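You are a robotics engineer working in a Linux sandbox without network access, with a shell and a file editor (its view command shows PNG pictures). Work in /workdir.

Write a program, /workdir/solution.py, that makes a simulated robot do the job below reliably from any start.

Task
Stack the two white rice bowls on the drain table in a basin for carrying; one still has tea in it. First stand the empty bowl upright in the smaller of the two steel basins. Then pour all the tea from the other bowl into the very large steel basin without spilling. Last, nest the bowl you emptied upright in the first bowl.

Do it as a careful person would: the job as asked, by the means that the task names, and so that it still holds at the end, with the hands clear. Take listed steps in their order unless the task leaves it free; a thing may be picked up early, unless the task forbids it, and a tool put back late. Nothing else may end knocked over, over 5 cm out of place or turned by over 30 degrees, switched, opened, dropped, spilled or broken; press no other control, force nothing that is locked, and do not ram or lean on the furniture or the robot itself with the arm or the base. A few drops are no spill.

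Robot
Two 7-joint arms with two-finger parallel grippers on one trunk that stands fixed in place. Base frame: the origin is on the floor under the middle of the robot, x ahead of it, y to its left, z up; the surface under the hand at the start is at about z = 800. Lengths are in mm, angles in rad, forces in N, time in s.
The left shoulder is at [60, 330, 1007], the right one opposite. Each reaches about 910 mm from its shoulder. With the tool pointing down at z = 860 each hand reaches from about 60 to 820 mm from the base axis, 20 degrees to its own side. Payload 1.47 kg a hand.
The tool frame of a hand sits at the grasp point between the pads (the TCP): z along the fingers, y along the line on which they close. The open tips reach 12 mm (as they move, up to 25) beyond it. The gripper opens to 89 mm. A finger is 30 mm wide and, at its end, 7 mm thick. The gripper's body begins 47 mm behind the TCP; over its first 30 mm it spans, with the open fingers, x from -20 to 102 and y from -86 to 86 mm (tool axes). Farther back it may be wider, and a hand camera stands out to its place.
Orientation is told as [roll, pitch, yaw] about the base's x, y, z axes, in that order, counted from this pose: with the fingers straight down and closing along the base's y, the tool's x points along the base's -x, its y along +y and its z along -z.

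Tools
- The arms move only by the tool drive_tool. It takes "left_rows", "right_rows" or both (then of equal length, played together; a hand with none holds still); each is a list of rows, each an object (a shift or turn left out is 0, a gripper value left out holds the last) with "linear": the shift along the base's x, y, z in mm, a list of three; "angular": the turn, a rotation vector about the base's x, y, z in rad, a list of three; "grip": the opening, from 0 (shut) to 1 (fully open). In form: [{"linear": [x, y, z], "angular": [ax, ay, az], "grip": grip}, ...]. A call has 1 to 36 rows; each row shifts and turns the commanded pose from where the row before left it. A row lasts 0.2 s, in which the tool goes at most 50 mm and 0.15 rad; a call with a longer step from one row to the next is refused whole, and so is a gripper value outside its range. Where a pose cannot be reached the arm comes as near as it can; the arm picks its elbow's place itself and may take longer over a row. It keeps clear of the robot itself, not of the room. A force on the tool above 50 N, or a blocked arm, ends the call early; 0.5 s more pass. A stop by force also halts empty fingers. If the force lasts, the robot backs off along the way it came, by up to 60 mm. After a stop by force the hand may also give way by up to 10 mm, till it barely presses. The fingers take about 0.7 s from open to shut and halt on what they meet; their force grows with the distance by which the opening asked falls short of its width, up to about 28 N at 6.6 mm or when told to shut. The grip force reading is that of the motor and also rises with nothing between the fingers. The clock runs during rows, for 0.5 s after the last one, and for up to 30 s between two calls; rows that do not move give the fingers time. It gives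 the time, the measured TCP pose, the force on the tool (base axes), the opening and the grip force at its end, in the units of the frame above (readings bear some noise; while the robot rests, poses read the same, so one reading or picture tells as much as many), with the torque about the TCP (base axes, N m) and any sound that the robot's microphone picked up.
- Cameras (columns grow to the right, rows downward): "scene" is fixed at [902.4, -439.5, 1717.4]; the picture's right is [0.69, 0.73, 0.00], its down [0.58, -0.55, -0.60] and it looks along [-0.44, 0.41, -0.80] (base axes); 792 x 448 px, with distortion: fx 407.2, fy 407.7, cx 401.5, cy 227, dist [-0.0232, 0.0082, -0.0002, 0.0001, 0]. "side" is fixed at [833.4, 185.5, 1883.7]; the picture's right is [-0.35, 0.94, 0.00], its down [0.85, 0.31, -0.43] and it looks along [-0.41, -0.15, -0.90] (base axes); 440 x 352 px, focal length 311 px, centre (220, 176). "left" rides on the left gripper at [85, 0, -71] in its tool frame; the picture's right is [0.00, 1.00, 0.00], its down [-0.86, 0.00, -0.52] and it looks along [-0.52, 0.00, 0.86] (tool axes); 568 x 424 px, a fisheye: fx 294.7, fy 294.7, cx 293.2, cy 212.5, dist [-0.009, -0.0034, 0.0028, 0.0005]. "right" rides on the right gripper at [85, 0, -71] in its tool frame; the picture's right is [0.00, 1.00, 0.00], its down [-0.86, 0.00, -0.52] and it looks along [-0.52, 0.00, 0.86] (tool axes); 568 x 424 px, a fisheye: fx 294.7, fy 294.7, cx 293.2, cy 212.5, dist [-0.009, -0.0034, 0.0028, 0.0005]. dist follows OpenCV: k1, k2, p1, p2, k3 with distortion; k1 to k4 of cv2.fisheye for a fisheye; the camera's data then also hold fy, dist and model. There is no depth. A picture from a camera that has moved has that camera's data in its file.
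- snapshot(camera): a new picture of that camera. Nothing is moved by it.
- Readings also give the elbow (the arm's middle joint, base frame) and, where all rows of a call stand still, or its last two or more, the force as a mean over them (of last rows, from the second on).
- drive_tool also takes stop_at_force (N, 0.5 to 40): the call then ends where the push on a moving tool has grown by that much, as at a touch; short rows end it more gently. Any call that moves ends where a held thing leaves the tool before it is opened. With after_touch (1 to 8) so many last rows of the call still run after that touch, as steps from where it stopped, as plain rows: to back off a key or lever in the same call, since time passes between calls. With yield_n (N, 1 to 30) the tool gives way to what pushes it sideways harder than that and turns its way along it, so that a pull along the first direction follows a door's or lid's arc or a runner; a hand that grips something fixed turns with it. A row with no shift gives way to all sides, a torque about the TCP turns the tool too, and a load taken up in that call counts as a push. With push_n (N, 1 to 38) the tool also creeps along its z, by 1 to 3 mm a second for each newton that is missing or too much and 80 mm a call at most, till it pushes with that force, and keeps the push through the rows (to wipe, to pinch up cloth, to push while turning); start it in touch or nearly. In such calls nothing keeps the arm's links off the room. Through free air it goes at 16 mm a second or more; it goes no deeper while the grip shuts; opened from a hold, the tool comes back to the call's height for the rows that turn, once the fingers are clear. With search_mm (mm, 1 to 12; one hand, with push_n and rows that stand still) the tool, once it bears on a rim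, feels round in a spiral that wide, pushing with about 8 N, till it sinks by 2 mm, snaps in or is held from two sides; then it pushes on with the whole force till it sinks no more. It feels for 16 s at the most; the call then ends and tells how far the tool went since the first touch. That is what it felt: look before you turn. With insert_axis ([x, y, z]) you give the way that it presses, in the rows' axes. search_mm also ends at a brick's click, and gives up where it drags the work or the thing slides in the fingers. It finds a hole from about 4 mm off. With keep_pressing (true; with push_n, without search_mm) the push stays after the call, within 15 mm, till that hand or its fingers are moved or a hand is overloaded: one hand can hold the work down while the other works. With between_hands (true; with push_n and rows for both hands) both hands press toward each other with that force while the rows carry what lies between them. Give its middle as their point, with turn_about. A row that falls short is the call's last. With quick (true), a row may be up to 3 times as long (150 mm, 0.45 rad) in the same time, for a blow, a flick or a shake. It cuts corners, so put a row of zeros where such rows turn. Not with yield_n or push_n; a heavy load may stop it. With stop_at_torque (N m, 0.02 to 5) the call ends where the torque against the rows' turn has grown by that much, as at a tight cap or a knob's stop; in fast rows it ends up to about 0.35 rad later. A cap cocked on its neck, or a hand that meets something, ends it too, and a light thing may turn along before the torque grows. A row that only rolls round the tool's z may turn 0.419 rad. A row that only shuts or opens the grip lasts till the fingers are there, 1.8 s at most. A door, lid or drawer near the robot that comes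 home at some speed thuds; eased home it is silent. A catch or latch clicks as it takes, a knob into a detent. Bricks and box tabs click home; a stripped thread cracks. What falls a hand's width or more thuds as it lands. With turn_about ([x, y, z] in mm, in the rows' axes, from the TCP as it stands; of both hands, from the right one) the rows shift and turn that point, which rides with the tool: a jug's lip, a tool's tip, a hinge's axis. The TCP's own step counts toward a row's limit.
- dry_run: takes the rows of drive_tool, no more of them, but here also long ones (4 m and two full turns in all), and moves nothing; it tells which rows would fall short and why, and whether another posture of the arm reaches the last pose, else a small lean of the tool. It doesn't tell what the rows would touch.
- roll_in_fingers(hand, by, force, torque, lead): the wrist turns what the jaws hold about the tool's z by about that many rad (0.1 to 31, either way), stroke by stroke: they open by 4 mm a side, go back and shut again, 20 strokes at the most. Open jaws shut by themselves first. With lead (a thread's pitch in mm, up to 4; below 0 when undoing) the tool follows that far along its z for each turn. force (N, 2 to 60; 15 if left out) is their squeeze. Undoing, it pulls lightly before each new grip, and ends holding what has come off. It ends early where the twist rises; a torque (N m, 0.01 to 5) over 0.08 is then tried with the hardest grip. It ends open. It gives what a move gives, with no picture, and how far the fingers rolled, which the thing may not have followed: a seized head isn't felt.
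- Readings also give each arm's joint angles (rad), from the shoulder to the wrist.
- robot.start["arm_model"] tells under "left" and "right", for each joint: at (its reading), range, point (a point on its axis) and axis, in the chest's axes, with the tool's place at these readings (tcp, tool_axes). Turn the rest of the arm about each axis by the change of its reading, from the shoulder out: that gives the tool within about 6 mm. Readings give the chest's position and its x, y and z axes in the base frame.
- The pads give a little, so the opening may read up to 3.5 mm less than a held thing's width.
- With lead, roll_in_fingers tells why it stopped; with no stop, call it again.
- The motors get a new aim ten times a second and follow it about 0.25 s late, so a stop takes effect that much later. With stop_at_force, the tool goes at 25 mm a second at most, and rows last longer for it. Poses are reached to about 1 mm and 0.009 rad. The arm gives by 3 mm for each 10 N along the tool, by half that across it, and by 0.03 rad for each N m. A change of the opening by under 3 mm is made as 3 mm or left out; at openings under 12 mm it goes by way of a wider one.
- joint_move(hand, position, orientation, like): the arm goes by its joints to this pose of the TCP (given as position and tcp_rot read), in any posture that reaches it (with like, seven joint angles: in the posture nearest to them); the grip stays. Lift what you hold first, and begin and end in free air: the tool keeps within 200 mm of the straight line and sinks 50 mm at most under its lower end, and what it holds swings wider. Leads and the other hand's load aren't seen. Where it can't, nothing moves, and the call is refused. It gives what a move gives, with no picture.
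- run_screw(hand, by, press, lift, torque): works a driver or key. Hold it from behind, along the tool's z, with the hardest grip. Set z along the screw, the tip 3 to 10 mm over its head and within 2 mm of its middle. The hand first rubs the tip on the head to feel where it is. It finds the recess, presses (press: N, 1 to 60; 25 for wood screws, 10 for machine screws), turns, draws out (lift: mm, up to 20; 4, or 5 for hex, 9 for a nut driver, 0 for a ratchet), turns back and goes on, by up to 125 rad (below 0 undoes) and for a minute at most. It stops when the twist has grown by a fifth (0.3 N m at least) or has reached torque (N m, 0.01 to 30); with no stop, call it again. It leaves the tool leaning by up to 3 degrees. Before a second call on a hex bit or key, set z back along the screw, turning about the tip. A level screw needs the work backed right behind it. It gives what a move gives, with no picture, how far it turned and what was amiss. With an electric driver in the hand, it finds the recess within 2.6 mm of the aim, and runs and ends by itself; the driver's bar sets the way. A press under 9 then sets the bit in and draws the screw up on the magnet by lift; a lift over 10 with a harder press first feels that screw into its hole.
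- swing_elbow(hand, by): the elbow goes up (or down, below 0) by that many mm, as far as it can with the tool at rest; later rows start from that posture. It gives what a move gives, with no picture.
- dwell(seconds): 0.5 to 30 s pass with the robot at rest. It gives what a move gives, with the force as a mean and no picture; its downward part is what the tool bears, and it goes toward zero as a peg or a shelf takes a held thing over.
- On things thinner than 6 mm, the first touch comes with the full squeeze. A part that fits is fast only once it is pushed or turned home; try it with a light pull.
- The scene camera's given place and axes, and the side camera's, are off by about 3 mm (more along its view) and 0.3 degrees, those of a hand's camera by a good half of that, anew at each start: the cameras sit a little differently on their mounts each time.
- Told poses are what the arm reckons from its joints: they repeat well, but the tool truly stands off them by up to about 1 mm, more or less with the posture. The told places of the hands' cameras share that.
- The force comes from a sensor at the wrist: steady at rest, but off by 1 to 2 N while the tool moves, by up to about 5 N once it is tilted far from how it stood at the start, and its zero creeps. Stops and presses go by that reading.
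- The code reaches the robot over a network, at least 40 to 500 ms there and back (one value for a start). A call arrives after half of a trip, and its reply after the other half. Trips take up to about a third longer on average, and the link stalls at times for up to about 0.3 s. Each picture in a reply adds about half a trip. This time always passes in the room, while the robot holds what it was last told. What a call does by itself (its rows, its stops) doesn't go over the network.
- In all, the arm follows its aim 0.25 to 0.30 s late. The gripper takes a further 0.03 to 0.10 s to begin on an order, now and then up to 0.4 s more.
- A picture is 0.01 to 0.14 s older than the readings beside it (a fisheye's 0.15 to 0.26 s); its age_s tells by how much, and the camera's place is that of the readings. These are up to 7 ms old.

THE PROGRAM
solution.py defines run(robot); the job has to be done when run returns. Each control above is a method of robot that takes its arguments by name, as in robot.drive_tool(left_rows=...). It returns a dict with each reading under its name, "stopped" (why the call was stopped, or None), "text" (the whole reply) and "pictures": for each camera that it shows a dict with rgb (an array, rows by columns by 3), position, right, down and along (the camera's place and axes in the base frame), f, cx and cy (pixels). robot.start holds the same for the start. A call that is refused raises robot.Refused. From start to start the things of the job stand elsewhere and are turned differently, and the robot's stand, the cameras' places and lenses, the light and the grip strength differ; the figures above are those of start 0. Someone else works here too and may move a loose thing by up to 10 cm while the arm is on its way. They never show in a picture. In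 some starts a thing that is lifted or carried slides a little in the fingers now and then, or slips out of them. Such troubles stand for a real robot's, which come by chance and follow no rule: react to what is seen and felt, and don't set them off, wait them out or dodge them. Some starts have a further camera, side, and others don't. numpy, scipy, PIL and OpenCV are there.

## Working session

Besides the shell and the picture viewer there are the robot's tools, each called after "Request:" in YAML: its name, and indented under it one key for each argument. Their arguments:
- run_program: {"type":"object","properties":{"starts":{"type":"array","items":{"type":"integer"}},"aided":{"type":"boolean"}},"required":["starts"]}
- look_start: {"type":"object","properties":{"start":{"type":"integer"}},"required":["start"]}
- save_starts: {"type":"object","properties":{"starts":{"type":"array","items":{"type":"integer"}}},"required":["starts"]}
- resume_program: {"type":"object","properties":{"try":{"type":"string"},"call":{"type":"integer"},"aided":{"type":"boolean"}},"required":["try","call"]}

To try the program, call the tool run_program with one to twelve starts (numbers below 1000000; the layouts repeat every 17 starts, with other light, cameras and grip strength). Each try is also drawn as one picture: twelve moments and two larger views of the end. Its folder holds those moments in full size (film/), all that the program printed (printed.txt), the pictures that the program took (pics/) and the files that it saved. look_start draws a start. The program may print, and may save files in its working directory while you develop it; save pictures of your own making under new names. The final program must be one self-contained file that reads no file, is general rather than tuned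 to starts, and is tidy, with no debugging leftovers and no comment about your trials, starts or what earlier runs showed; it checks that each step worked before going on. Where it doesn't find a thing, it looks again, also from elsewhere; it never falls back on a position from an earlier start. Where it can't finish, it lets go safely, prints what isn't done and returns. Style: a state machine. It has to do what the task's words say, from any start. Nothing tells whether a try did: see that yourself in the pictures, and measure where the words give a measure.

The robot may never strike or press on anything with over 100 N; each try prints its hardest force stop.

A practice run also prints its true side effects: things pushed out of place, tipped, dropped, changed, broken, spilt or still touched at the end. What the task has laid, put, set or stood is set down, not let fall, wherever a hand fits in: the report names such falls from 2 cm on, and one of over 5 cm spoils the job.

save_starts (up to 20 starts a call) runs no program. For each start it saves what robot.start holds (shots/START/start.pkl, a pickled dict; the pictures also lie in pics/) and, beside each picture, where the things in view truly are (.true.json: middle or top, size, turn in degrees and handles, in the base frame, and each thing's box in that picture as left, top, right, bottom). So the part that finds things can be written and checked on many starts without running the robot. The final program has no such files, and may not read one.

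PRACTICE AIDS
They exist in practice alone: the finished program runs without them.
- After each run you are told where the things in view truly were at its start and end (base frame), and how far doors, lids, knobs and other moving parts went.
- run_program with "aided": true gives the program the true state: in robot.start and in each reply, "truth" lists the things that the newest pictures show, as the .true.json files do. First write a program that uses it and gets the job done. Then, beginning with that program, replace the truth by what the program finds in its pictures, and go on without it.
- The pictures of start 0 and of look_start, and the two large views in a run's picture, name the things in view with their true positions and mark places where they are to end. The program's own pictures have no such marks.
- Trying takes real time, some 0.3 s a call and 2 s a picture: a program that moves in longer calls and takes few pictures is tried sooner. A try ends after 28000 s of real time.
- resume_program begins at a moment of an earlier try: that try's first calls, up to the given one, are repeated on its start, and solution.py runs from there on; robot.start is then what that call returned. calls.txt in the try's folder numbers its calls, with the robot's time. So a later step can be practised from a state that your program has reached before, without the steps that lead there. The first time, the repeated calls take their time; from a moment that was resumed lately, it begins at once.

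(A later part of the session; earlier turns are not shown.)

View /workdir/pics/m1.png

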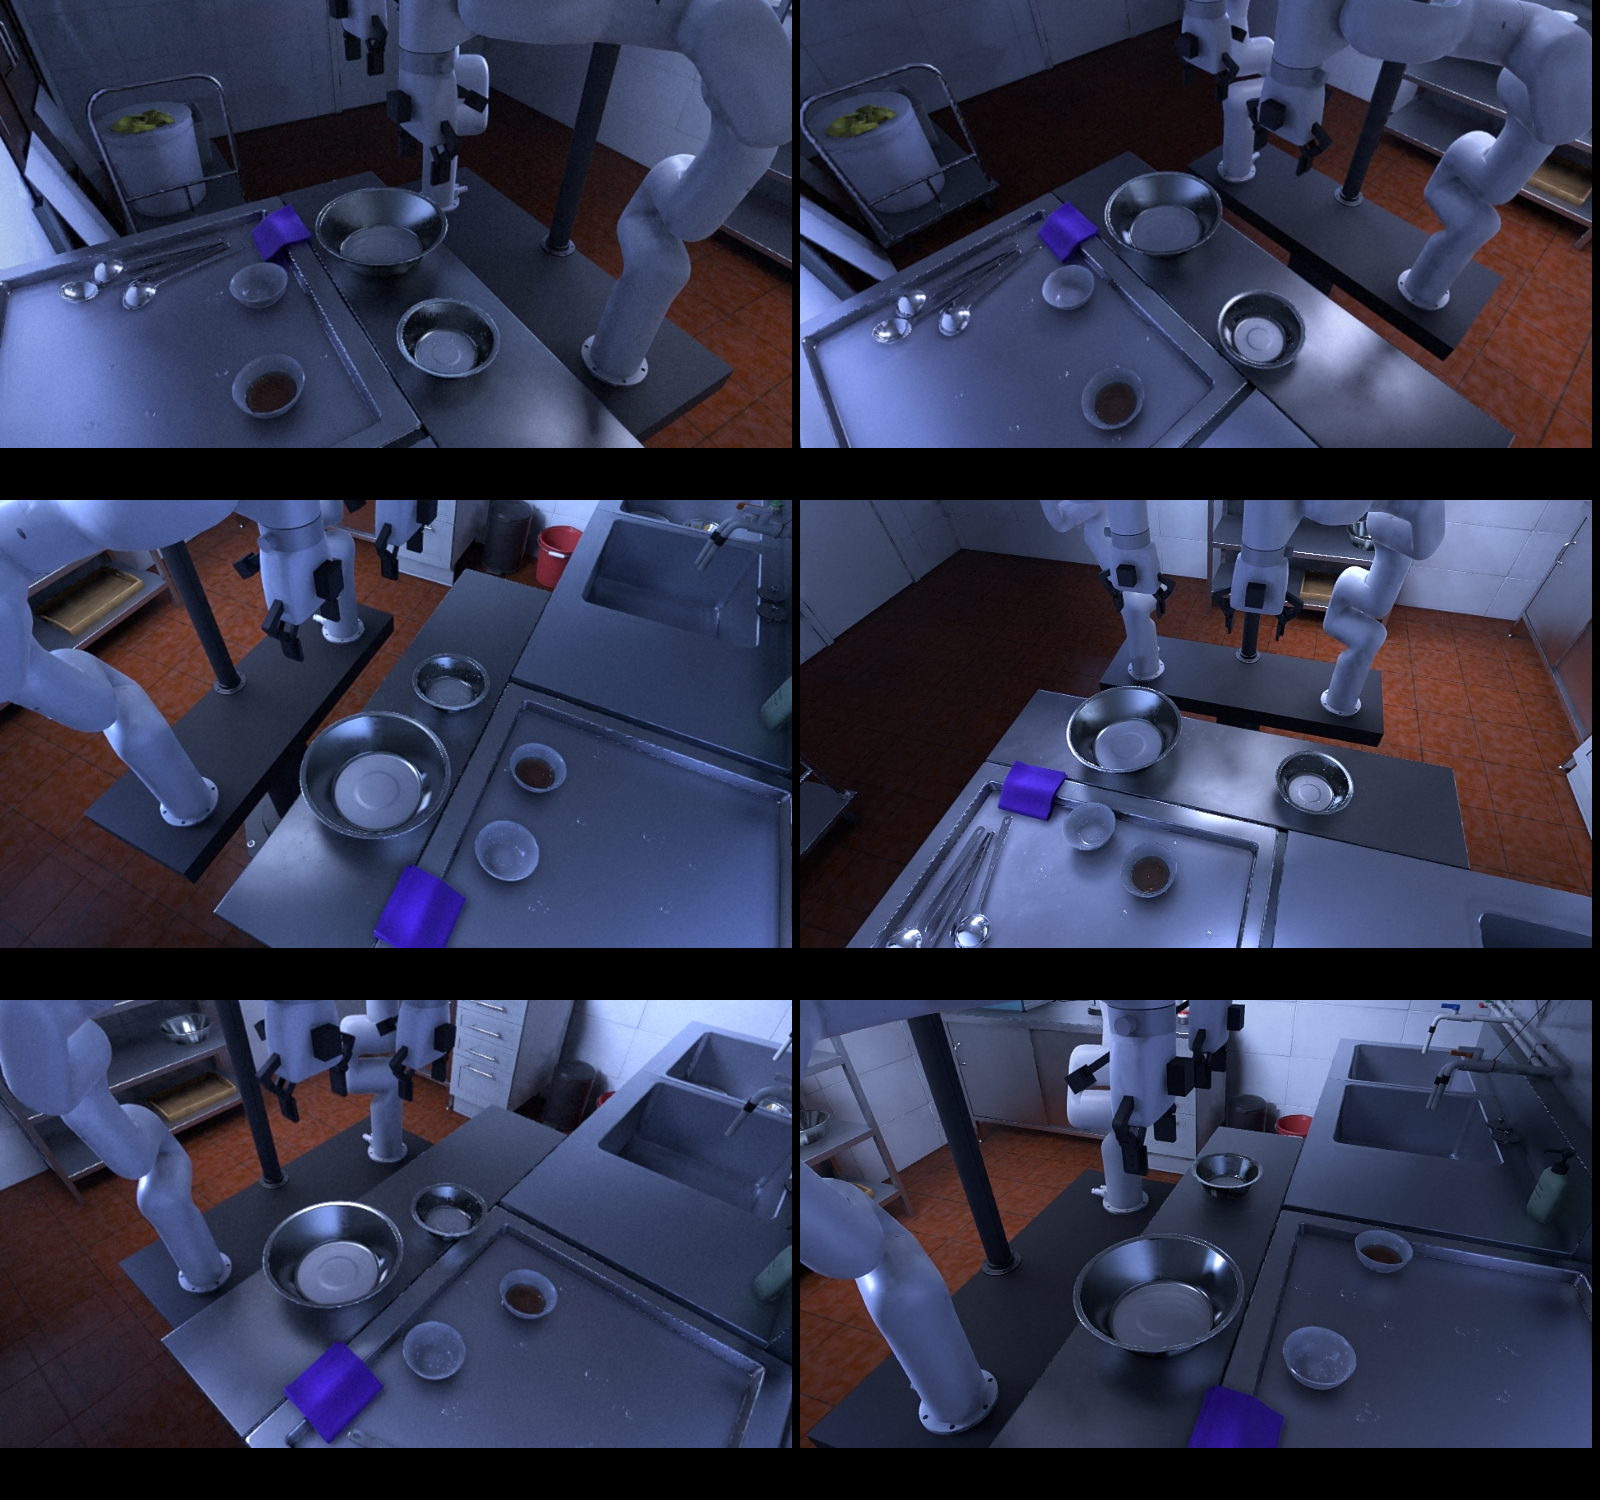

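```bash
mkdir -p /workdir/dev && cd /workdir && cat > dev/base.py <<'E'
import math, pickle, time
import numpy as np
import cv2
from scipy.spatial.transform import Rotation as Rot
R0 = np.diag([-1.0, 1.0, -1.0])
def pose_of(rep, hand):
    return np.array(rep[hand+'_position'], float), Rot.from_euler('xyz', rep[hand+'_tcp_rot']).as_matrix() @ R0
def rz(a): return Rot.from_rotvec([0,0,a]).as_matrix()
class Bot:
    def __init__(s, robot):
        s.r = robot; s.rep = robot.start; s.n = 0; s.log=[]
    def keep(s, rep, tag):
        s.rep = rep if 'left_position' in rep else s.rep
        s.log.append((tag, rep)); return rep
    def rows(s, p0, Ra, p1, Rb, v=30, w=0.12):
        rv = Rot.from_matrix(Rb @ Ra.T).as_rotvec(); d = p1-p0
        n = max(2, int(math.ceil(max(np.linalg.norm(d)/v, np.linalg.norm(rv)/w)*1.5)))
        t = np.linspace(0,1,n+1); u = 3*t**2-2*t**3
        return [dict(linear=(d*k).tolist(), angular=(rv*k).tolist()) for k in np.diff(u)]
    def go(s, hand, p, R, v=45, w=0.14, grip=None, **kw):
        p0, Ra = pose_of(s.rep, hand)
        rows = s.rows(p0, Ra, np.array(p,float), R, v, w)
        if grip is not None: rows[0]['grip']=grip
        for i in range(0, len(rows), 36):
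            t=time.time()
            rep = s.keep(s.r.drive_tool(**{hand+'_rows': rows[i:i+36]}, **kw), 'go')
            pp,RR = pose_of(rep, hand)
            print('go', hand, np.round(p,1), '->', pp, 'rot err %.3f'%np.linalg.norm(Rot.from_matrix(RR@R.T).as_rotvec()), rep['stopped'], list(rep['pictures']), 't', rep['time_s'], 'F', rep[hand+'_wrist_force'], 'M', rep[hand+'_moment'], 'open', rep[hand+'_opening'], 'q', rep[hand+'_joint angles'])
            if rep['stopped']: break
        return rep
    def snap(s, cam):
        return s.keep(s.r.snapshot(camera=cam), 'snap')
    def save(s):
        pickle.dump(s.log, open('log.pkl','wb'))
E
cat dev/base.py > solution.py && cat >> solution.py <<'E'
def run(robot):
    b = Bot(robot)
    print(robot.start.keys()); print(robot.start.get('truth'))
    print([m for m in dir(robot) if not m.startswith('_')])
    r = robot.dry_run(left_rows=[dict(linear=[300,0,-200]), dict(linear=[300,0,-200]), dict(linear=[-300,0,0], angular=[0,0,-1.5])])
    print('DRY', {k:v for k,v in r.items() if k!='pictures'})
    r = robot.dry_run(left_rows=[dict(linear=[100,0,-200])])
    print('DRY', {k:v for k,v in r.items() if k!='pictures'})
    T = robot.start['truth']
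    bowls = sorted([t for t in T if t['name']=='white rice bowl'], key=lambda t:t['centre'][1])
    e = np.array(bowls[0]['centre']); t = np.array(bowls[1]['centre'])
    rep = b.go('right', [e[0]-50, e[1], 950], R0)
    print(rep['text']); print(rep.get('truth'))
    rep = b.snap('right'); print(rep.keys(), rep['text'])
    Ry = lambda a: Rot.from_rotvec([0,a,0]).as_matrix()
    b.go('right', [e[0]-10, e[1], 870], Ry(-0.3)@R0); b.snap('right')
    b.go('right', [e[0]-60, e[1], 900], Ry(-0.6)@R0); b.snap('right')
    b.go('right', [350,-330,1100], R0)
    b.go('left', [t[0]-90, t[1]+40, 950], Ry(-0.3)@R0); b.snap('left')
    b.go('left', [t[0]-30, t[1], 870], Ry(-0.5)@R0); b.snap('left')
    b.go('left', [t[0]-80, t[1], 850], Ry(-0.8)@R0); b.snap('left')
    b.go('left', [t[0]-120, t[1], 950], Ry(-0.4)@R0)
    s = [x for x in T if x['name']=='steel basin'][0]['centre']
    b.go('left', [s[0], s[1], 950], R0); b.snap('left')
    b.save()
E
```

```text
(no output)
```

Request:
run_program:
  starts: [2]
  aided: true

```text
start 2: the program ran to its end; ended at 27 s after 18 calls; force stops 0; side effects: none; picture: runs/002_start2/film.png
truly, at the start (base frame, mm): white rice bowl middle [643.0, -158.0, 795.0], turned 135.0 degrees; steel basin middle [370.0, 193.0, 829.0], turned 55.0 degrees; white rice bowl middle [718.0, 41.0, 795.0], turned 117.0 degrees; big steel basin middle [340.0, -190.0, 843.0], turned -90.0 degrees; bowl top [643.0, -158.0, 777.0], turned 135.0 degrees
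truly, at the end (base frame, mm): white rice bowl middle [643.0, -158.0, 795.0], turned 135.0 degrees; steel basin middle [370.0, 193.0, 829.0], turned 55.0 degrees; white rice bowl middle [718.0, 41.0, 795.0], turned 117.0 degrees; big steel basin middle [340.0, -190.0, 843.0], turned -90.0 degrees; bowl top [643.0, -158.0, 777.0], turned 135.0 degrees; purple cloth middle [535.0, -379.0, 797.0], its own corners [[474.0, -307.0, 801.0], [471.0, -313.0, 804.0], [470.0, -315.0, 807.0], [482.0, -307.0, 810.0]], 25% lying open
, -158.0, 777.0], 'size': [55.0, 55.0], 'yaw': 135.0}, {'name': 'purple cloth', 'centre': [535.0, -379.0, 797.0], 'corners': [[593.0, -451.0, 772.0], [595.0, -310.0, 778.0], [474.0, -307.0, 801.0], [476.0, -450.0, 801.0]], 'top_z': 826.0, 'own_corners': [[474.0, -307.0, 801.0], [471.0, -313.0, 804.0], [470.0, -315.0, 807.0], [482.0, -307.0, 810.0]], 'lies_open': 0.25}, {'name': 'ladle', 'centre': [758.0, -366.0, 780.0], 'size': [304.0, 73.0, 95.0], 'yaw': -163.0, 'tilt': 167, 'foot_top_z': [700.0, 861.0]}, {'name': 'steel tongs', 'centre': [771.0, -400.0, 779.0], 'size': [240.0, 34.0, 22.0], 'yaw': 6.0, 'tilt': 4, 'foot_top_z': [766.0, 792.0], 'handles': [[757.0, -412.0, 780.0]]}, {'name': 'ladle', 'centre': [809.0, -455.0, 780.0], 'size': [309.0, 73.0, 97.0], 'yaw': -179.0, 'tilt': 167, 'foot_top_z': [698.0, 862.0]}, {'name': 'ladle', 'centre': [861.0, -405.0, 776.0], 'size': [318.0, 73.0, 99.0], 'yaw': -174.0, 'tilt': 19, 'foot_top_z': [677.0, 876.0]}]
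dict_keys(['stopped', 'text', 'taken', 'truth', 'pictures']) taken
go right [ 633. -158.  870.] -> [ 633.5 -157.8  870.3] rot err 0.003 None [] t 6.1 F [0.4, 0.0, -0.1] M [0.01, 0.03, 0.02] open 88.9 q [0.86, 0.429, -0.585, 1.955, 0.248, 0.546, -2.981]
go right [ 583. -158.  900.] -> [ 582.2 -158.   899.4] rot err 0.003 None [] t 8.3 F [0.6, -0.5, -0.5] M [0.06, 0.02, 0.03] open 88.9 q [1.326, 0.202, -1.014, 2.367, -0.326, 0.106, -2.454]
go right [ 350 -330 1100] -> [ 350.3 -329.5 1099.9] rot err 0.005 None [] t 12.1 F [0.0, -0.5, -0.3] M [0.08, 0.02, 0.01] open 88.9 q [1.11, -0.904, -0.628, 2.18, -0.489, 1.737, -2.543]
go left [628.  81. 950.] -> [627.7  81.2 949.3] rot err 0.002 None [] t 16.0 F [0.5, 0.0, -0.6] M [0.03, 0.07, 0.0] open 88.9 q [0.515, 0.33, -0.075, 1.759, -0.148, 0.785, -2.604]
go left [688.  41. 870.] -> [688.6  41.4 870.4] rot err 0.006 None [] t 18.2 F [0.8, 0.1, -1.3] M [0.04, 0.03, 0.01] open 88.9 q [0.623, 0.599, -0.188, 1.677, -0.284, 0.449, -2.414]
go left [638.  41. 850.] -> [637.4  40.7 850. ] rot err 0.005 None [] t 20.6 F [1.3, 0.1, -2.4] M [0.07, -0.04, 0.0] open 88.9 q [1.264, 0.689, -0.895, 2.039, -0.677, -0.079, -1.768]
go left [598.  41. 950.] -> [597.8  41.3 950.5] rot err 0.007 None [] t 23.1 F [0.9, 0.0, -1.5] M [0.03, 0.07, 0.01] open 88.9 q [0.764, 0.271, -0.241, 1.881, -0.22, 0.667, -2.452]
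go left [370. 193. 950.] -> [370.5 192.4 948.9] rot err 0.008 None [] t 26.0 F [0.1, 0.0, 0.1] M [0.01, 0.01, 0.0] open 88.9 q [0.74, -0.45, -0.293, 2.51, -0.15, 1.065, -2.592]
```

```bash
cd /workdir && ls -R runs/002_start2 | head -60; cut -c1-900 runs/002_start2/printed.txt | head -40; cat runs/002_start2/calls.txt | cut -c1-200 | head -8
python3 - <<'E'
from PIL import Image
import glob
fs=sorted(glob.glob('/workdir/runs/002_start2/pics/*.png'))
fs=[f for f in fs if '000_' not in f]
print(fs)
W=Image.new('RGB',(568*3,424*3))
for j,f in enumerate(fs[:9]):
    W.paste(Image.open(f),((j%3)*568,(j//3)*424))
W.save('/workdir/pics/m.png')
E
```

```text
runs/002_start2:
calls.txt
film
film.png
log.pkl
pics
printed.txt
solution.py

runs/002_start2/film:
00_0s.png
01_0s.png
02_6s.png
03_6s.png
04_12s.png
05_12s.png
06_18s.png
07_18s.png
08_26s.png
09_26s.png
10_27s.png
11_27s.png

runs/002_start2/pics:
000_left.json
000_left.png
000_right.json
000_right.png
000_scene.json
000_scene.png
000_side.json
000_side.png
004_right.json
004_right.png
007_right.json
007_right.png
009_right.json
009_right.png
013_left.json
013_left.png
016_left.json
016_left.png
018_left.json
018_left.png
022_left.json
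022_left.png
dict_keys(['stopped', 'text', 'time_s', 'left_position', 'left_tcp_rot', 'left_wrist_force', 'left_moment', 'left_opening', 'left_grip_force', 'left_joint angles', 'left_elbow', 'right_position', 'right_tcp_rot', 'right_wrist_force', 'right_moment', 'right_opening', 'right_grip_force', 'right_joint angles', 'right_elbow', 'chest position', 'chest axes', 'truth', 'pictures', 'arm_model'])
[{'name': 'white rice bowl', 'centre': [643.0, -158.0, 795.0], 'size': [122.0, 122.0, 53.0], 'yaw': 135.0, 'tilt': 0, 'foot_top_z': [768.0, 821.0]}, {'name': 'steel basin', 'centre': [370.0, 193.0, 829.0], 'size': [184.0, 184.0, 58.0], 'yaw': 55.0, 'tilt': 0, 'foot_top_z': [800.0, 858.0]}, {'name': 'white rice bowl', 'centre': [718.0, 41.0, 795.0], 'size': [122.0, 122.0, 53.0], 'yaw': 117.0, 'tilt': 0, 'foot_top_z': [768.0, 821.0]}, {'name': 'big steel basin', 'centre': [340.0, -190.0, 843.0], 'size': [298.0, 298.0, 87.0], 'yaw': -90.0, 'tilt': 0, 'foot_top_z': [800.0, 887.0]}, {'name': 'bowl', 'top': [643.0, -158.0, 777.0], 'size': [55.0, 55.0], 'yaw': 135.0}]
['Refused', 'start']
DRY {'stopped': None, 'text': 'left hand would fall short: row 2, 3 (row 2: the arm is stretched; short by 254.0 mm and 0.0 rad; another posture of the arm reaches the last pose)', 'left hand would fall short': 'row 2, 3 (row 2: the arm is stretched; short by 254.0 mm and 0.0 rad; another posture of the arm reaches the last pose)', 'truth': [{'name': 'white rice bowl', 'centre': [643.0, -158.0, 795.0], 'size': [122.0, 122.0, 53.0], 'yaw': 135.0, 'tilt': 0, 'foot_top_z': [768.0, 821.0]}, {'name': 'steel basin', 'centre': [370.0, 193.0, 829.0], 'size': [184.0, 184.0, 58.0], 'yaw': 55.0, 'tilt': 0, 'foot_top_z': [800.0, 858.0]}, {'name': 'white rice bowl', 'centre': [718.0, 41.0, 795.0], 'size': [122.0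, 122.0, 53.0], 'yaw': 117.0, 'tilt': 0, 'foot_top_z': [768.0, 821.0]}, {'name': 'big steel basin', 'centre': [340.0, -190.0, 843.0], 'size': [298.0, 298.0, 87.0], 'yaw': -90.0, 'tilt': 0, 'fo
DRY {'stopped': None, 'text': 'every row is in reach', 'every row is in reach': '', 'truth': [{'name': 'white rice bowl', 'centre': [643.0, -158.0, 795.0], 'size': [122.0, 122.0, 53.0], 'yaw': 135.0, 'tilt': 0, 'foot_top_z': [768.0, 821.0]}, {'name': 'steel basin', 'centre': [370.0, 193.0, 829.0], 'size': [184.0, 184.0, 58.0], 'yaw': 55.0, 'tilt': 0, 'foot_top_z': [800.0, 858.0]}, {'name': 'white rice bowl', 'centre': [718.0, 41.0, 795.0], 'size': [122.0, 122.0, 53.0], 'yaw': 117.0, 'tilt': 0, 'foot_top_z': [768.0, 821.0]}, {'name': 'big steel basin', 'centre': [340.0, -190.0, 843.0], 'size': [298.0, 298.0, 87.0], 'yaw': -90.0, 'tilt': 0, 'foot_top_z': [800.0, 887.0]}, {'name': 'bowl', 'top': [643.0, -158.0, 777.0], 'size': [55.0, 55.0], 'yaw': 135.0}]}
go right [ 593. -158.  950.] -> [ 592.8 -158.4  950. ] rot err 0.002 None [] t 3.9 F [0.3, -0.5, -0.4] M [0.06, 0.03, -0.01] open 88.9 q [0.969, 0.419, -0.787, 1.677, 0.316, 1.18, -3.039]
time_s: 3.9
left_position: [311.0, 77.4, 1236.4]
left_tcp_rot: [0.0, 0.0, 0.0]
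left_wrist_force: [0.3, -0.2, 0.2]
left_moment: [0.03, 0.04, 0.01]
left_opening: 88.9
left_grip_force: 0.0
left_joint angles: [0.691, -0.251, 0.073, 1.508, 0.019, 1.885, -2.374]
left_elbow: [39.9, 341.0, 1304.1]
right_position: [592.8, -158.4, 950.0]
right_tcp_rot: [0.0, 0.002, 0.0]
right_wrist_force: [0.3, -0.5, -0.4]
right_moment: [0.06, 0.03, -0.01]
right_opening: 88.9
right_grip_force: 0.0
right_joint angles: [0.969, 0.419, -0.787, 1.677, 0.316, 1.18, -3.039]
right_elbow: [176.9, -225.0, 1259.8]
right joints allow a turn about the tool's z of: [6.283, 0.0]
chest position: [0.1, -0.0, 1007.2]
chest axes: [[1.0, 0.0001, 0.0], [-0.0001, 1.0, 0.0], [0.0, 0.0, 1.0]]
[{'name': 'white rice bowl', 'centre': [643.0, -158.0, 795.0], 'size': [122.0, 122.0, 53.0], 'yaw': 135.0, 'tilt': 0, 'foot_top_z': [768.0, 821.0]}, {'name': 'steel basin', 'centre': [370.0, 193.0, 829.0], 'size': [184.0, 184.0, 58.0], 'yaw': 55.0, 'tilt': 0, 'foot_top_z': [800.0, 858.0]}, {'name': 'white rice bowl', 'centre': [718.0, 41.0, 795.0], 'size': [122.0, 122.0, 53.0], 'yaw': 117.0, 'tilt': 0, 'foot_top_z': [768.0, 821.0]}, {'name': 'big steel basin', 'centre': [340.0, -190.0, 843.0], 'size': [298.0, 298.0, 87.0], 'yaw': -90.0, 'tilt': 0, 'foot_top_z': [800.0, 887.0]}, {'name': 'bowl', 'top': [643.0, -158.0, 777.0], 'size': [55.0, 55.0], 'yaw': 135.0}, {'name': 'purple cloth', 'centre': [535.0, -379.0, 797.0], 'corners': [[593.0, -451.0, 772.0], [595.0, -310.0, 778.0], [474.0, -307.0, 801.0], [476.0, -450.0, 801.0]], 'top_z': 826.0, 'own_corners': [[474.0, -307.0, 801.0], [471.0
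dict_keys(['stopped', 'text', 'taken', 'truth', 'pictures']) taken
go right [ 633. -158.  870.] -> [ 633.5 -157.8  870.3] rot err 0.003 None [] t 6.1 F [0.4, 0.0, -0.1] M [0.01, 0.03, 0.02] open 88.9 q [0.86, 0.429, -0.585, 1.955, 0.248, 0.546, -2.981]
go right [ 583. -158.  900.] -> [ 582.2 -158.   899.4] rot err 0.003 None [] t 8.3 F [0.6, -0.5, -0.5] M [0.06, 0.02, 0.03] open 88.9 q [1.326, 0.202, -1.014, 2.367, -0.326, 0.106, -2.454]
go right [ 350 -330 1100] -> [ 350.3 -329.5 1099.9] rot err 0.005 None [] t 12.1 F [0.0, -0.5, -0.3] M [0.08, 0.02, 0.01] open 88.9 q [1.11, -0.904, -0.628, 2.18, -0.489, 1.737, -2.543]
go left [628.  81. 950.] -> [627.7  81.2 949.3] rot err 0.002 None [] t 16.0 F [0.5, 0.0, -0.6] M [0.03, 0.07, 0.0] open 88.9 q [0.515, 0.33, -0.075, 1.759, -0.148, 0.785, -2.604]
go left [688.  41. 870.] -> [688.6  41.4 870.4] rot err 0.006 None [] t 18.2 F [0.8, 0.1, -1.3] M [0.04, 0.03, 0.01] open 88.9 q [0.623, 0.599, -0.188, 1.677, -0.284, 0.449, -2.414]
go left [638.  41. 850.] -> [637.4  40.7 850. ] rot err 0.005 None [] t 20.6 F [1.3, 0.1, -2.4] M [0.07, -0.04, 0.0] open 88.9 q [1.264, 0.689, -0.895, 2.039, -0.677, -0.079, -1.768]
go left [598.  41. 950.] -> [597.8  41.3 950.5] rot err 0.007 None [] t 23.1 F [0.9, 0.0, -1.5] M [0.03, 0.07, 0.01] open 88.9 q [0.764, 0.271, -0.241, 1.881, -0.22, 0.667, -2.452]
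go left [370. 193. 950.] -> [370.5 192.4 948.9] rot err 0.008 None [] t 26.0 F [0.1, 0.0, 0.1] M [0.01, 0.01, 0.0] open 88.9 q [0.74, -0.45, -0.293, 2.51, -0.15, 1.065, -2.592]
1 0.2 s dry_run
2 0.6 s dry_run
3 3.9 s drive_tool
4 4.2 s snapshot
5 6.1 s drive_tool
6 6.4 s snapshot
7 8.3 s drive_tool
8 8.7 s snapshot
['/workdir/runs/002_start2/pics/004_right.png', '/workdir/runs/002_start2/pics/007_right.png', '/workdir/runs/002_start2/pics/009_right.png', '/workdir/runs/002_start2/pics/013_left.png', '/workdir/runs/002_start2/pics/016_left.png', '/workdir/runs/002_start2/pics/018_left.png', '/workdir/runs/002_start2/pics/022_left.png']
```

View /workdir/pics/m.png

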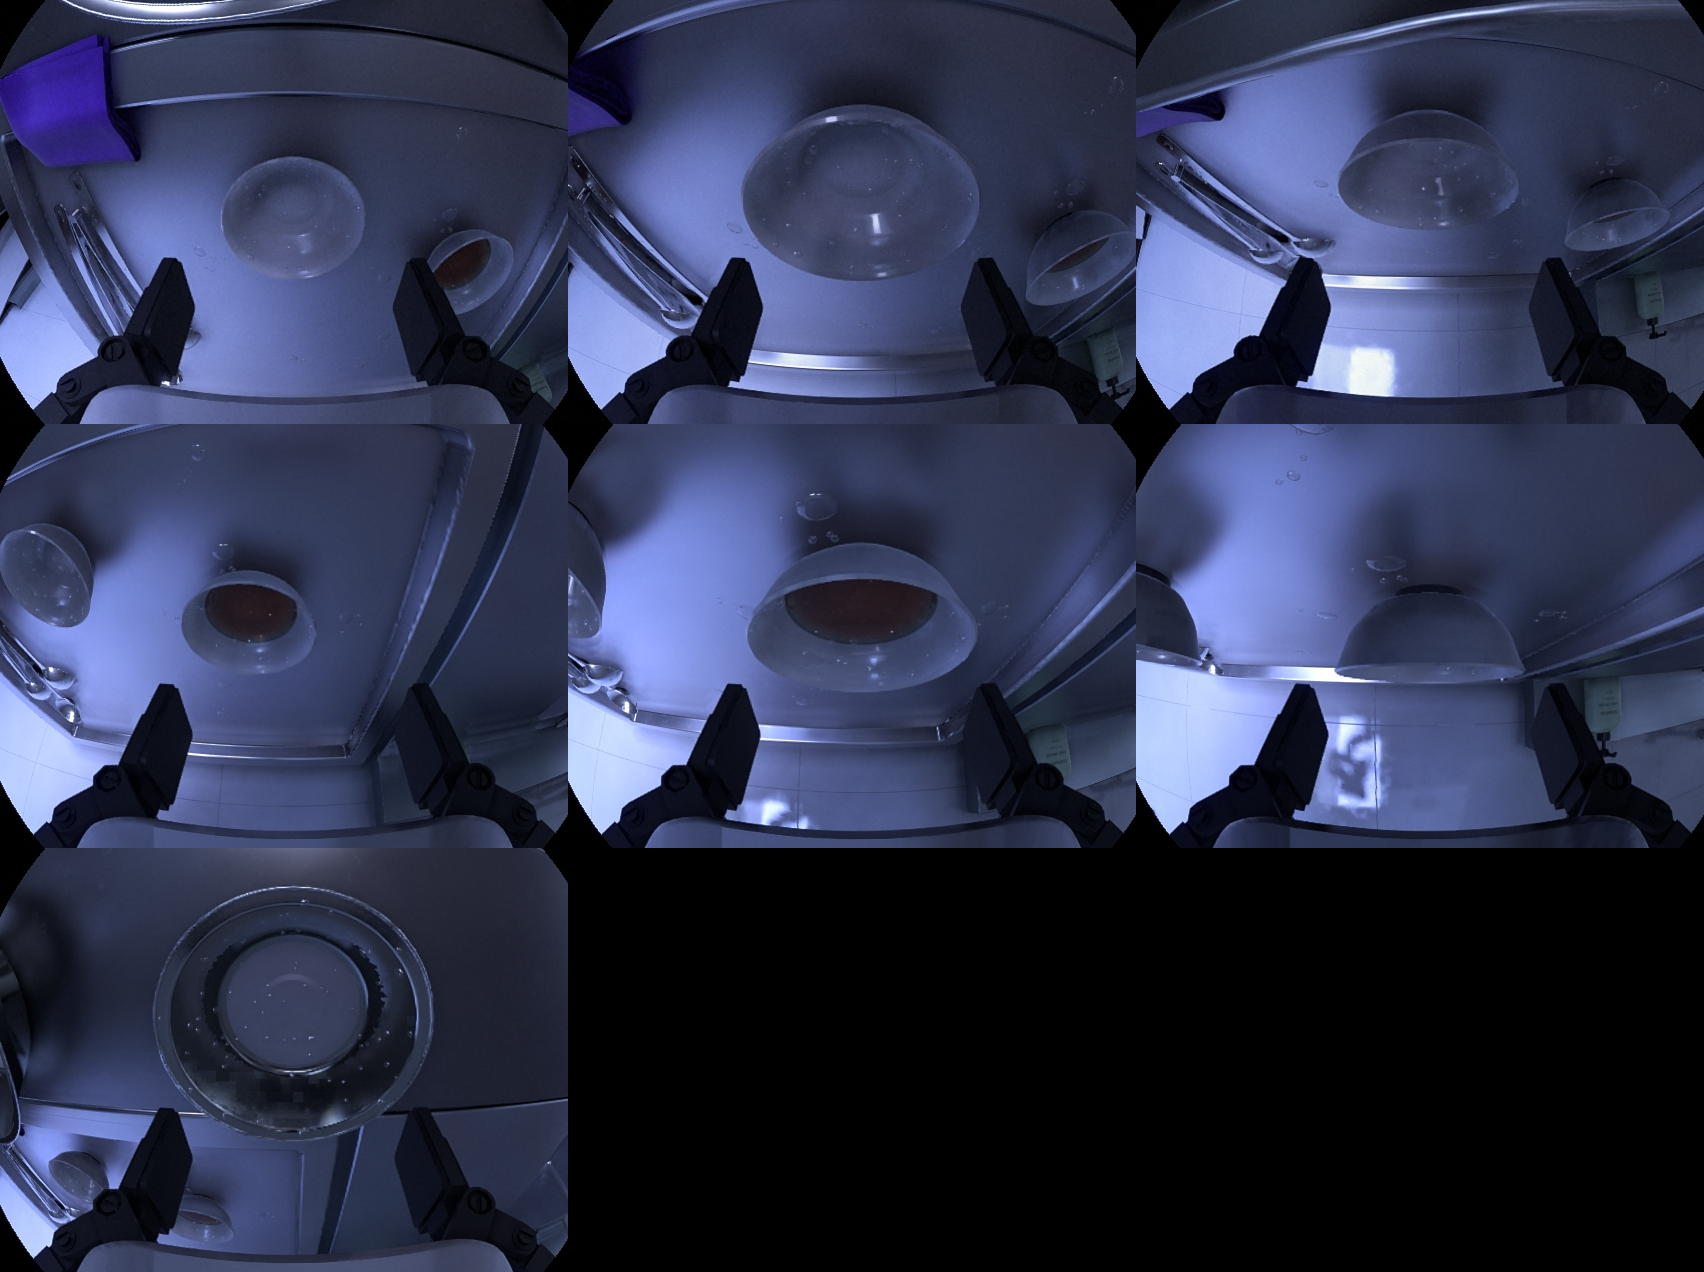

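```bash
cd /workdir && cat > dev/cam.py <<'E'
import numpy as np, json, cv2
from PIL import Image
def load(path):
    p=json.load(open(path.replace('.png','.json')))
    p={k:(np.array(v) if isinstance(v,list) else v) for k,v in p.items()}
    p['rgb']=np.array(Image.open(path).convert('RGB')); return p
def project(p,P):
    d=np.asarray(P,float)-p['position']
    x,y,z=d@p['right'],d@p['down'],d@p['along']
    fy=p.get('fy',p['f'])
    if p.get('model')=='fisheye':
        r=np.hypot(x,y)+1e-9; t=np.arctan2(r,z); k=p['dist']; t2=t*t
        s=t*(1+t2*(k[0]+t2*(k[1]+t2*(k[2]+t2*k[3]))))/r
        a,b=x*s,y*s
    else:
        a,b=x/z,y/z
        if 'dist' in p:
            k1,k2,p1,p2,k3=p['dist']; r2=a*a+b*b; s=1+r2*(k1+r2*(k2+r2*k3))
            a,b=a*s+2*p1*a*b+p2*(r2+2*a*a), b*s+p1*(r2+2*b*b)+2*p2*a*b
    return np.stack([p['f']*a+p['cx'],fy*b+p['cy']],-1)
E
python3 - <<'E'
import sys; sys.path.insert(0,'dev')
from cam import *
p=load('runs/002_start2/pics/018_left.png')
c=np.array([718,41,0.])
# rectify onto the vertical plane through the bowl's axis that faces the camera
d=c-p['position']; d[2]=0; d/=np.linalg.norm(d); t=np.array([-d[1],d[0],0])
print(p['position'])
u=np.arange(-75,75,0.1); z=np.arange(835,755,-0.1)
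P=c+u[None,:,None]*t+z[:,None,None]*np.array([0,0,1.])
uv=project(p,P).astype(np.float32)
im=cv2.remap(p['rgb'],uv[...,0],uv[...,1],cv2.INTER_CUBIC)
im=np.clip(im.astype(float)*1.8,0,255).astype(np.uint8)
prof=[(61,53),(59.5,51),(57.5,47),(55.5,40),(52.5,31),(48,23),(42,15.5),(35,10),(24,5.5),(24,0)]
# silhouettes of circles
for r,h in prof:
    a=np.linspace(0,2*np.pi,400)
    Q=c+np.stack([r*np.cos(a),r*np.sin(a),768+h+0*a],-1)
    ray=Q-p['position']; s=((c-p['position'])@d)/(ray@d); X=p['position']+ray*s[:,None]
    pts=np.stack([((X-c)@t+75)*10,(835-X[:,2])*10],-1)
    for q in pts[::2]: cv2.circle(im,(int(q[0]),int(q[1])),1,(255,255,0),-1)
Image.fromarray(im).save('pics/m.png')
E
```

```text
[527.8  41.5 837.6]
```

View /workdir/pics/m.png

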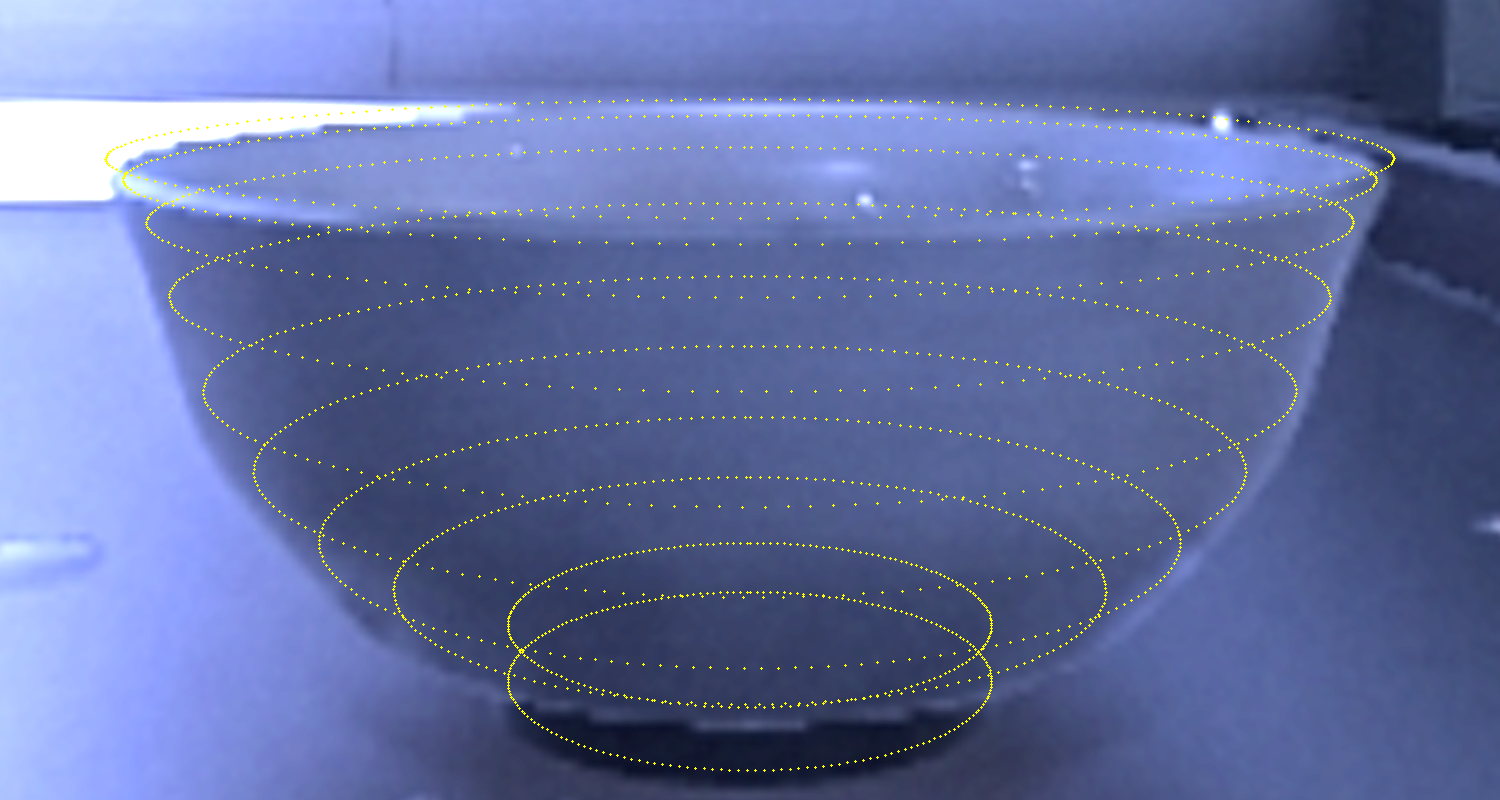

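```bash
cd /workdir && cat > dev/kin.py <<'E'
import numpy as np, math
from scipy.spatial.transform import Rotation as Rot
def rotm(axis, a):
    x,y,z=axis; c,s=math.cos(a),math.sin(a); C=1-c
    return np.array([[c+x*x*C,x*y*C-z*s,x*z*C+y*s],[y*x*C+z*s,c+y*y*C,y*z*C-x*s],[z*x*C-y*s,z*y*C+x*s,c+z*z*C]])
def logm(R):
    v=np.array([R[2,1]-R[1,2],R[0,2]-R[2,0],R[1,0]-R[0,1]])/2; s=np.linalg.norm(v); c=(np.trace(R)-1)/2
    if s<1e-6 and c<0: return Rot.from_matrix(R).as_rotvec()
    return v*(math.atan2(s,c)/s if s>1e-9 else 1)
class Arm:
    def __init__(s,start,hand):
        m=start['arm_model'][hand]; C=np.array(start['chest axes']).T; o=np.array(start['chest position'])
        s.at=np.array(m['at']); s.lo,s.hi=np.array(m['range']).T
        s.pt=np.array(m['point'])@C.T+o; s.ax=np.array(m['axis'])@C.T; s.ax/=np.linalg.norm(s.ax,axis=1)[:,None]
        s.tcp=C@np.array(m['tcp'])+o; s.R=Rot.from_matrix(C@np.array(m['tool_axes']).T).as_matrix()
    def fk(s,q):
        R=np.eye(3); t=np.zeros(3); P=np.zeros((7,3)); A=np.zeros((7,3))
        for i in range(7):
            P[i]=R@s.pt[i]+t; A[i]=R@s.ax[i]
            R=R@rotm(s.ax[i],q[i]-s.at[i]); t=P[i]-R@s.pt[i]
        return R@s.tcp+t,R@s.R,P,A
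E
python3 - <<'E'
import sys; sys.path.insert(0,'dev')
from kin import *; import pickle
s=pickle.load(open('shots/2/start.pkl','rb'))
np.set_printoptions(precision=2,suppress=True)
for h in ('left','right'):
    a=Arm(s,h)
    p,R,P,A=a.fk(np.zeros(7)); print(h,p,'\n',R,'\n',np.c_[P,A])
a=Arm(s,'left')
for q4 in np.arange(0,3.2,0.3):
    p,R,P,A=a.fk(np.array([0,0,0,q4,0,0,0])); print(round(q4,1),np.linalg.norm(P[4]-P[0]).round(1),end='; ')
for tag,r in pickle.load(open('runs/002_start2/log.pkl','rb')):
    if tag=='go':
        p,R,P,A=a.fk(r['left_joint angles']); print(p-r['left_position'])
E
```

```text
left [ -40.84  330.03 1889.48] 
 [[-1. -0.  0.]
 [ 0. -1.  0.]
 [ 0.  0.  1.]] 
 [[  60.17  329.99 1007.2     0.      0.     -1.  ]
 [  60.17  329.99 1007.2     0.      1.      0.  ]
 [  60.09  329.98 1300.22    0.      0.     -1.  ]
 [ 112.65  330.04 1300.19    0.      1.      0.  ]
 [  35.11  329.99 1642.7     0.      0.     -1.  ]
 [  35.11  329.99 1642.7     0.      1.      0.  ]
 [ -40.86  329.99 1739.68   -0.     -0.     -1.  ]]
right [ -40.79 -329.94 1889.42] 
 [[-1. -0. -0.]
 [ 0. -1. -0.]
 [-0. -0.  1.]] 
 [[  60.03 -330.01 1007.2     0.      0.      1.  ]
 [  60.03 -330.01 1007.2     0.      1.      0.  ]
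 [  60.05 -329.99 1300.24    0.     -0.      1.  ]
 [ 112.58 -329.99 1300.21    0.      1.      0.  ]
 [  35.18 -330.01 1642.69    0.     -0.      1.  ]
 [  35.18 -330.01 1642.69    0.      1.      0.  ]
 [ -40.81 -329.97 1739.62   -0.     -0.      1.  ]]
0.0 636.0; 0.3 648.0; 0.6 645.6; 0.9 628.8; 1.2 598.0; 1.5 553.8; 1.8 497.4; 2.1 430.1; 2.4 353.4; 2.7 269.5; 3.0 181.0; [ 0.45  0.31 -0.01]
[ 0.8  -0.03  0.24]
[ 0.35  0.61 -0.01]
[ 0.25  0.41 -0.01]
[ 0.35 -0.23 -0.  ]
[ 0.04 -0.11  0.09]
[-0.11 -0.6   0.6 ]
[ 0.19  0.2  -0.42]
[-0.13  0.12  0.09]
```

```bash
cd /workdir && cat > dev/fitnull.py <<'E'
# how does the robot pick its elbow? compare min-norm tracking with the logged joints
import sys; sys.path.insert(0,'dev')
from kin import *; from base import pose_of; import pickle
np.set_printoptions(precision=2,suppress=True,linewidth=160)
s=pickle.load(open('shots/2/start.pkl','rb'))
log=[r for t,r in pickle.load(open('runs/002_start2/log.pkl','rb')) if t=='go']
def step(a,q,p,R,n=2):
    for _ in range(n):
        pp,RR,P,A=a.fk(q); e=np.r_[(p-pp)/300,logm(R@RR.T)]
        J=np.r_[np.cross(A,pp-P).T/300,A.T]
        q=q+J.T@np.linalg.solve(J@J.T+1e-4*np.eye(6),e)
    return q
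for h in ('left','right'):
    a=Arm(s,h); prev=s
    for r in log:
        p0,Ra=pose_of(prev,h); p1,Rb=pose_of(r,h)
        if np.linalg.norm(p1-p0)>5:
            q=np.array(prev[h+'_joint angles']); rv=logm(Rb@Ra.T)
            for t in np.linspace(0,1,30): q=step(a,q,p0+(p1-p0)*t,Rot.from_rotvec(rv*t).as_matrix()@Ra)
            print(h,q,np.array(r[h+'_joint angles']),a.fk(q)[2][3],r[h+'_elbow'])
        prev=r
E
python3 dev/fitnull.py
```

```text
left [ 0.54  0.33 -0.1   1.76 -0.14  0.78 -2.61] [ 0.52  0.33 -0.07  1.76 -0.15  0.79 -2.6 ] [ 186.82  260.85 1267.54] [188.2, 262.0, 1267.0]
left [ 0.61  0.6  -0.17  1.68 -0.31  0.45 -2.4 ] [ 0.62  0.6  -0.19  1.68 -0.28  0.45 -2.41] [ 235.69  218.83 1220.35] [234.0, 216.9, 1219.8]
left [ 1.27  0.69 -0.9   2.05 -0.63 -0.08 -1.81] [ 1.26  0.69 -0.9   2.04 -0.68 -0.08 -1.77] [ 161.98  138.94 1211.48] [163.0, 140.8, 1212.1]
left [ 0.81  0.27 -0.29  1.88 -0.2   0.66 -2.47] [ 0.76  0.27 -0.24  1.88 -0.22  0.67 -2.45] [ 158.93  248.28 1275.84] [160.9, 251.0, 1275.9]
left [ 0.71 -0.45 -0.27  2.51 -0.14  1.06 -2.6 ] [ 0.74 -0.45 -0.29  2.51 -0.15  1.06 -2.59] [   8.23  393.75 1293.26] [8.9, 396.9, 1292.8]
right [ 0.97  0.42 -0.8   1.68  0.32  1.18 -3.04] [ 0.97  0.42 -0.79  1.68  0.32  1.18 -3.04] [ 177.13 -224.15 1259.58] [176.9, -225.0, 1259.8]
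right [ 1.01  0.48 -0.75  1.95  0.4   0.57 -3.09] [ 0.86  0.43 -0.58  1.96  0.25  0.55 -2.98] [ 181.08 -205.22 1248.84] [187.1, -226.0, 1255.1]
right [ 1.4   0.23 -1.07  2.37 -0.19  0.1  -2.56] [ 1.33  0.2  -1.01  2.37 -0.33  0.11 -2.45] [ 120.87 -248.04 1286.84] [124.0, -257.0, 1288.0]
right [ 1.12 -0.91 -0.63  2.18 -0.49  1.74 -2.54] [ 1.11 -0.9  -0.63  2.18 -0.49  1.74 -2.54] [  -1.9  -528.35 1220.37] [-3.0, -525.8, 1221.9]
```

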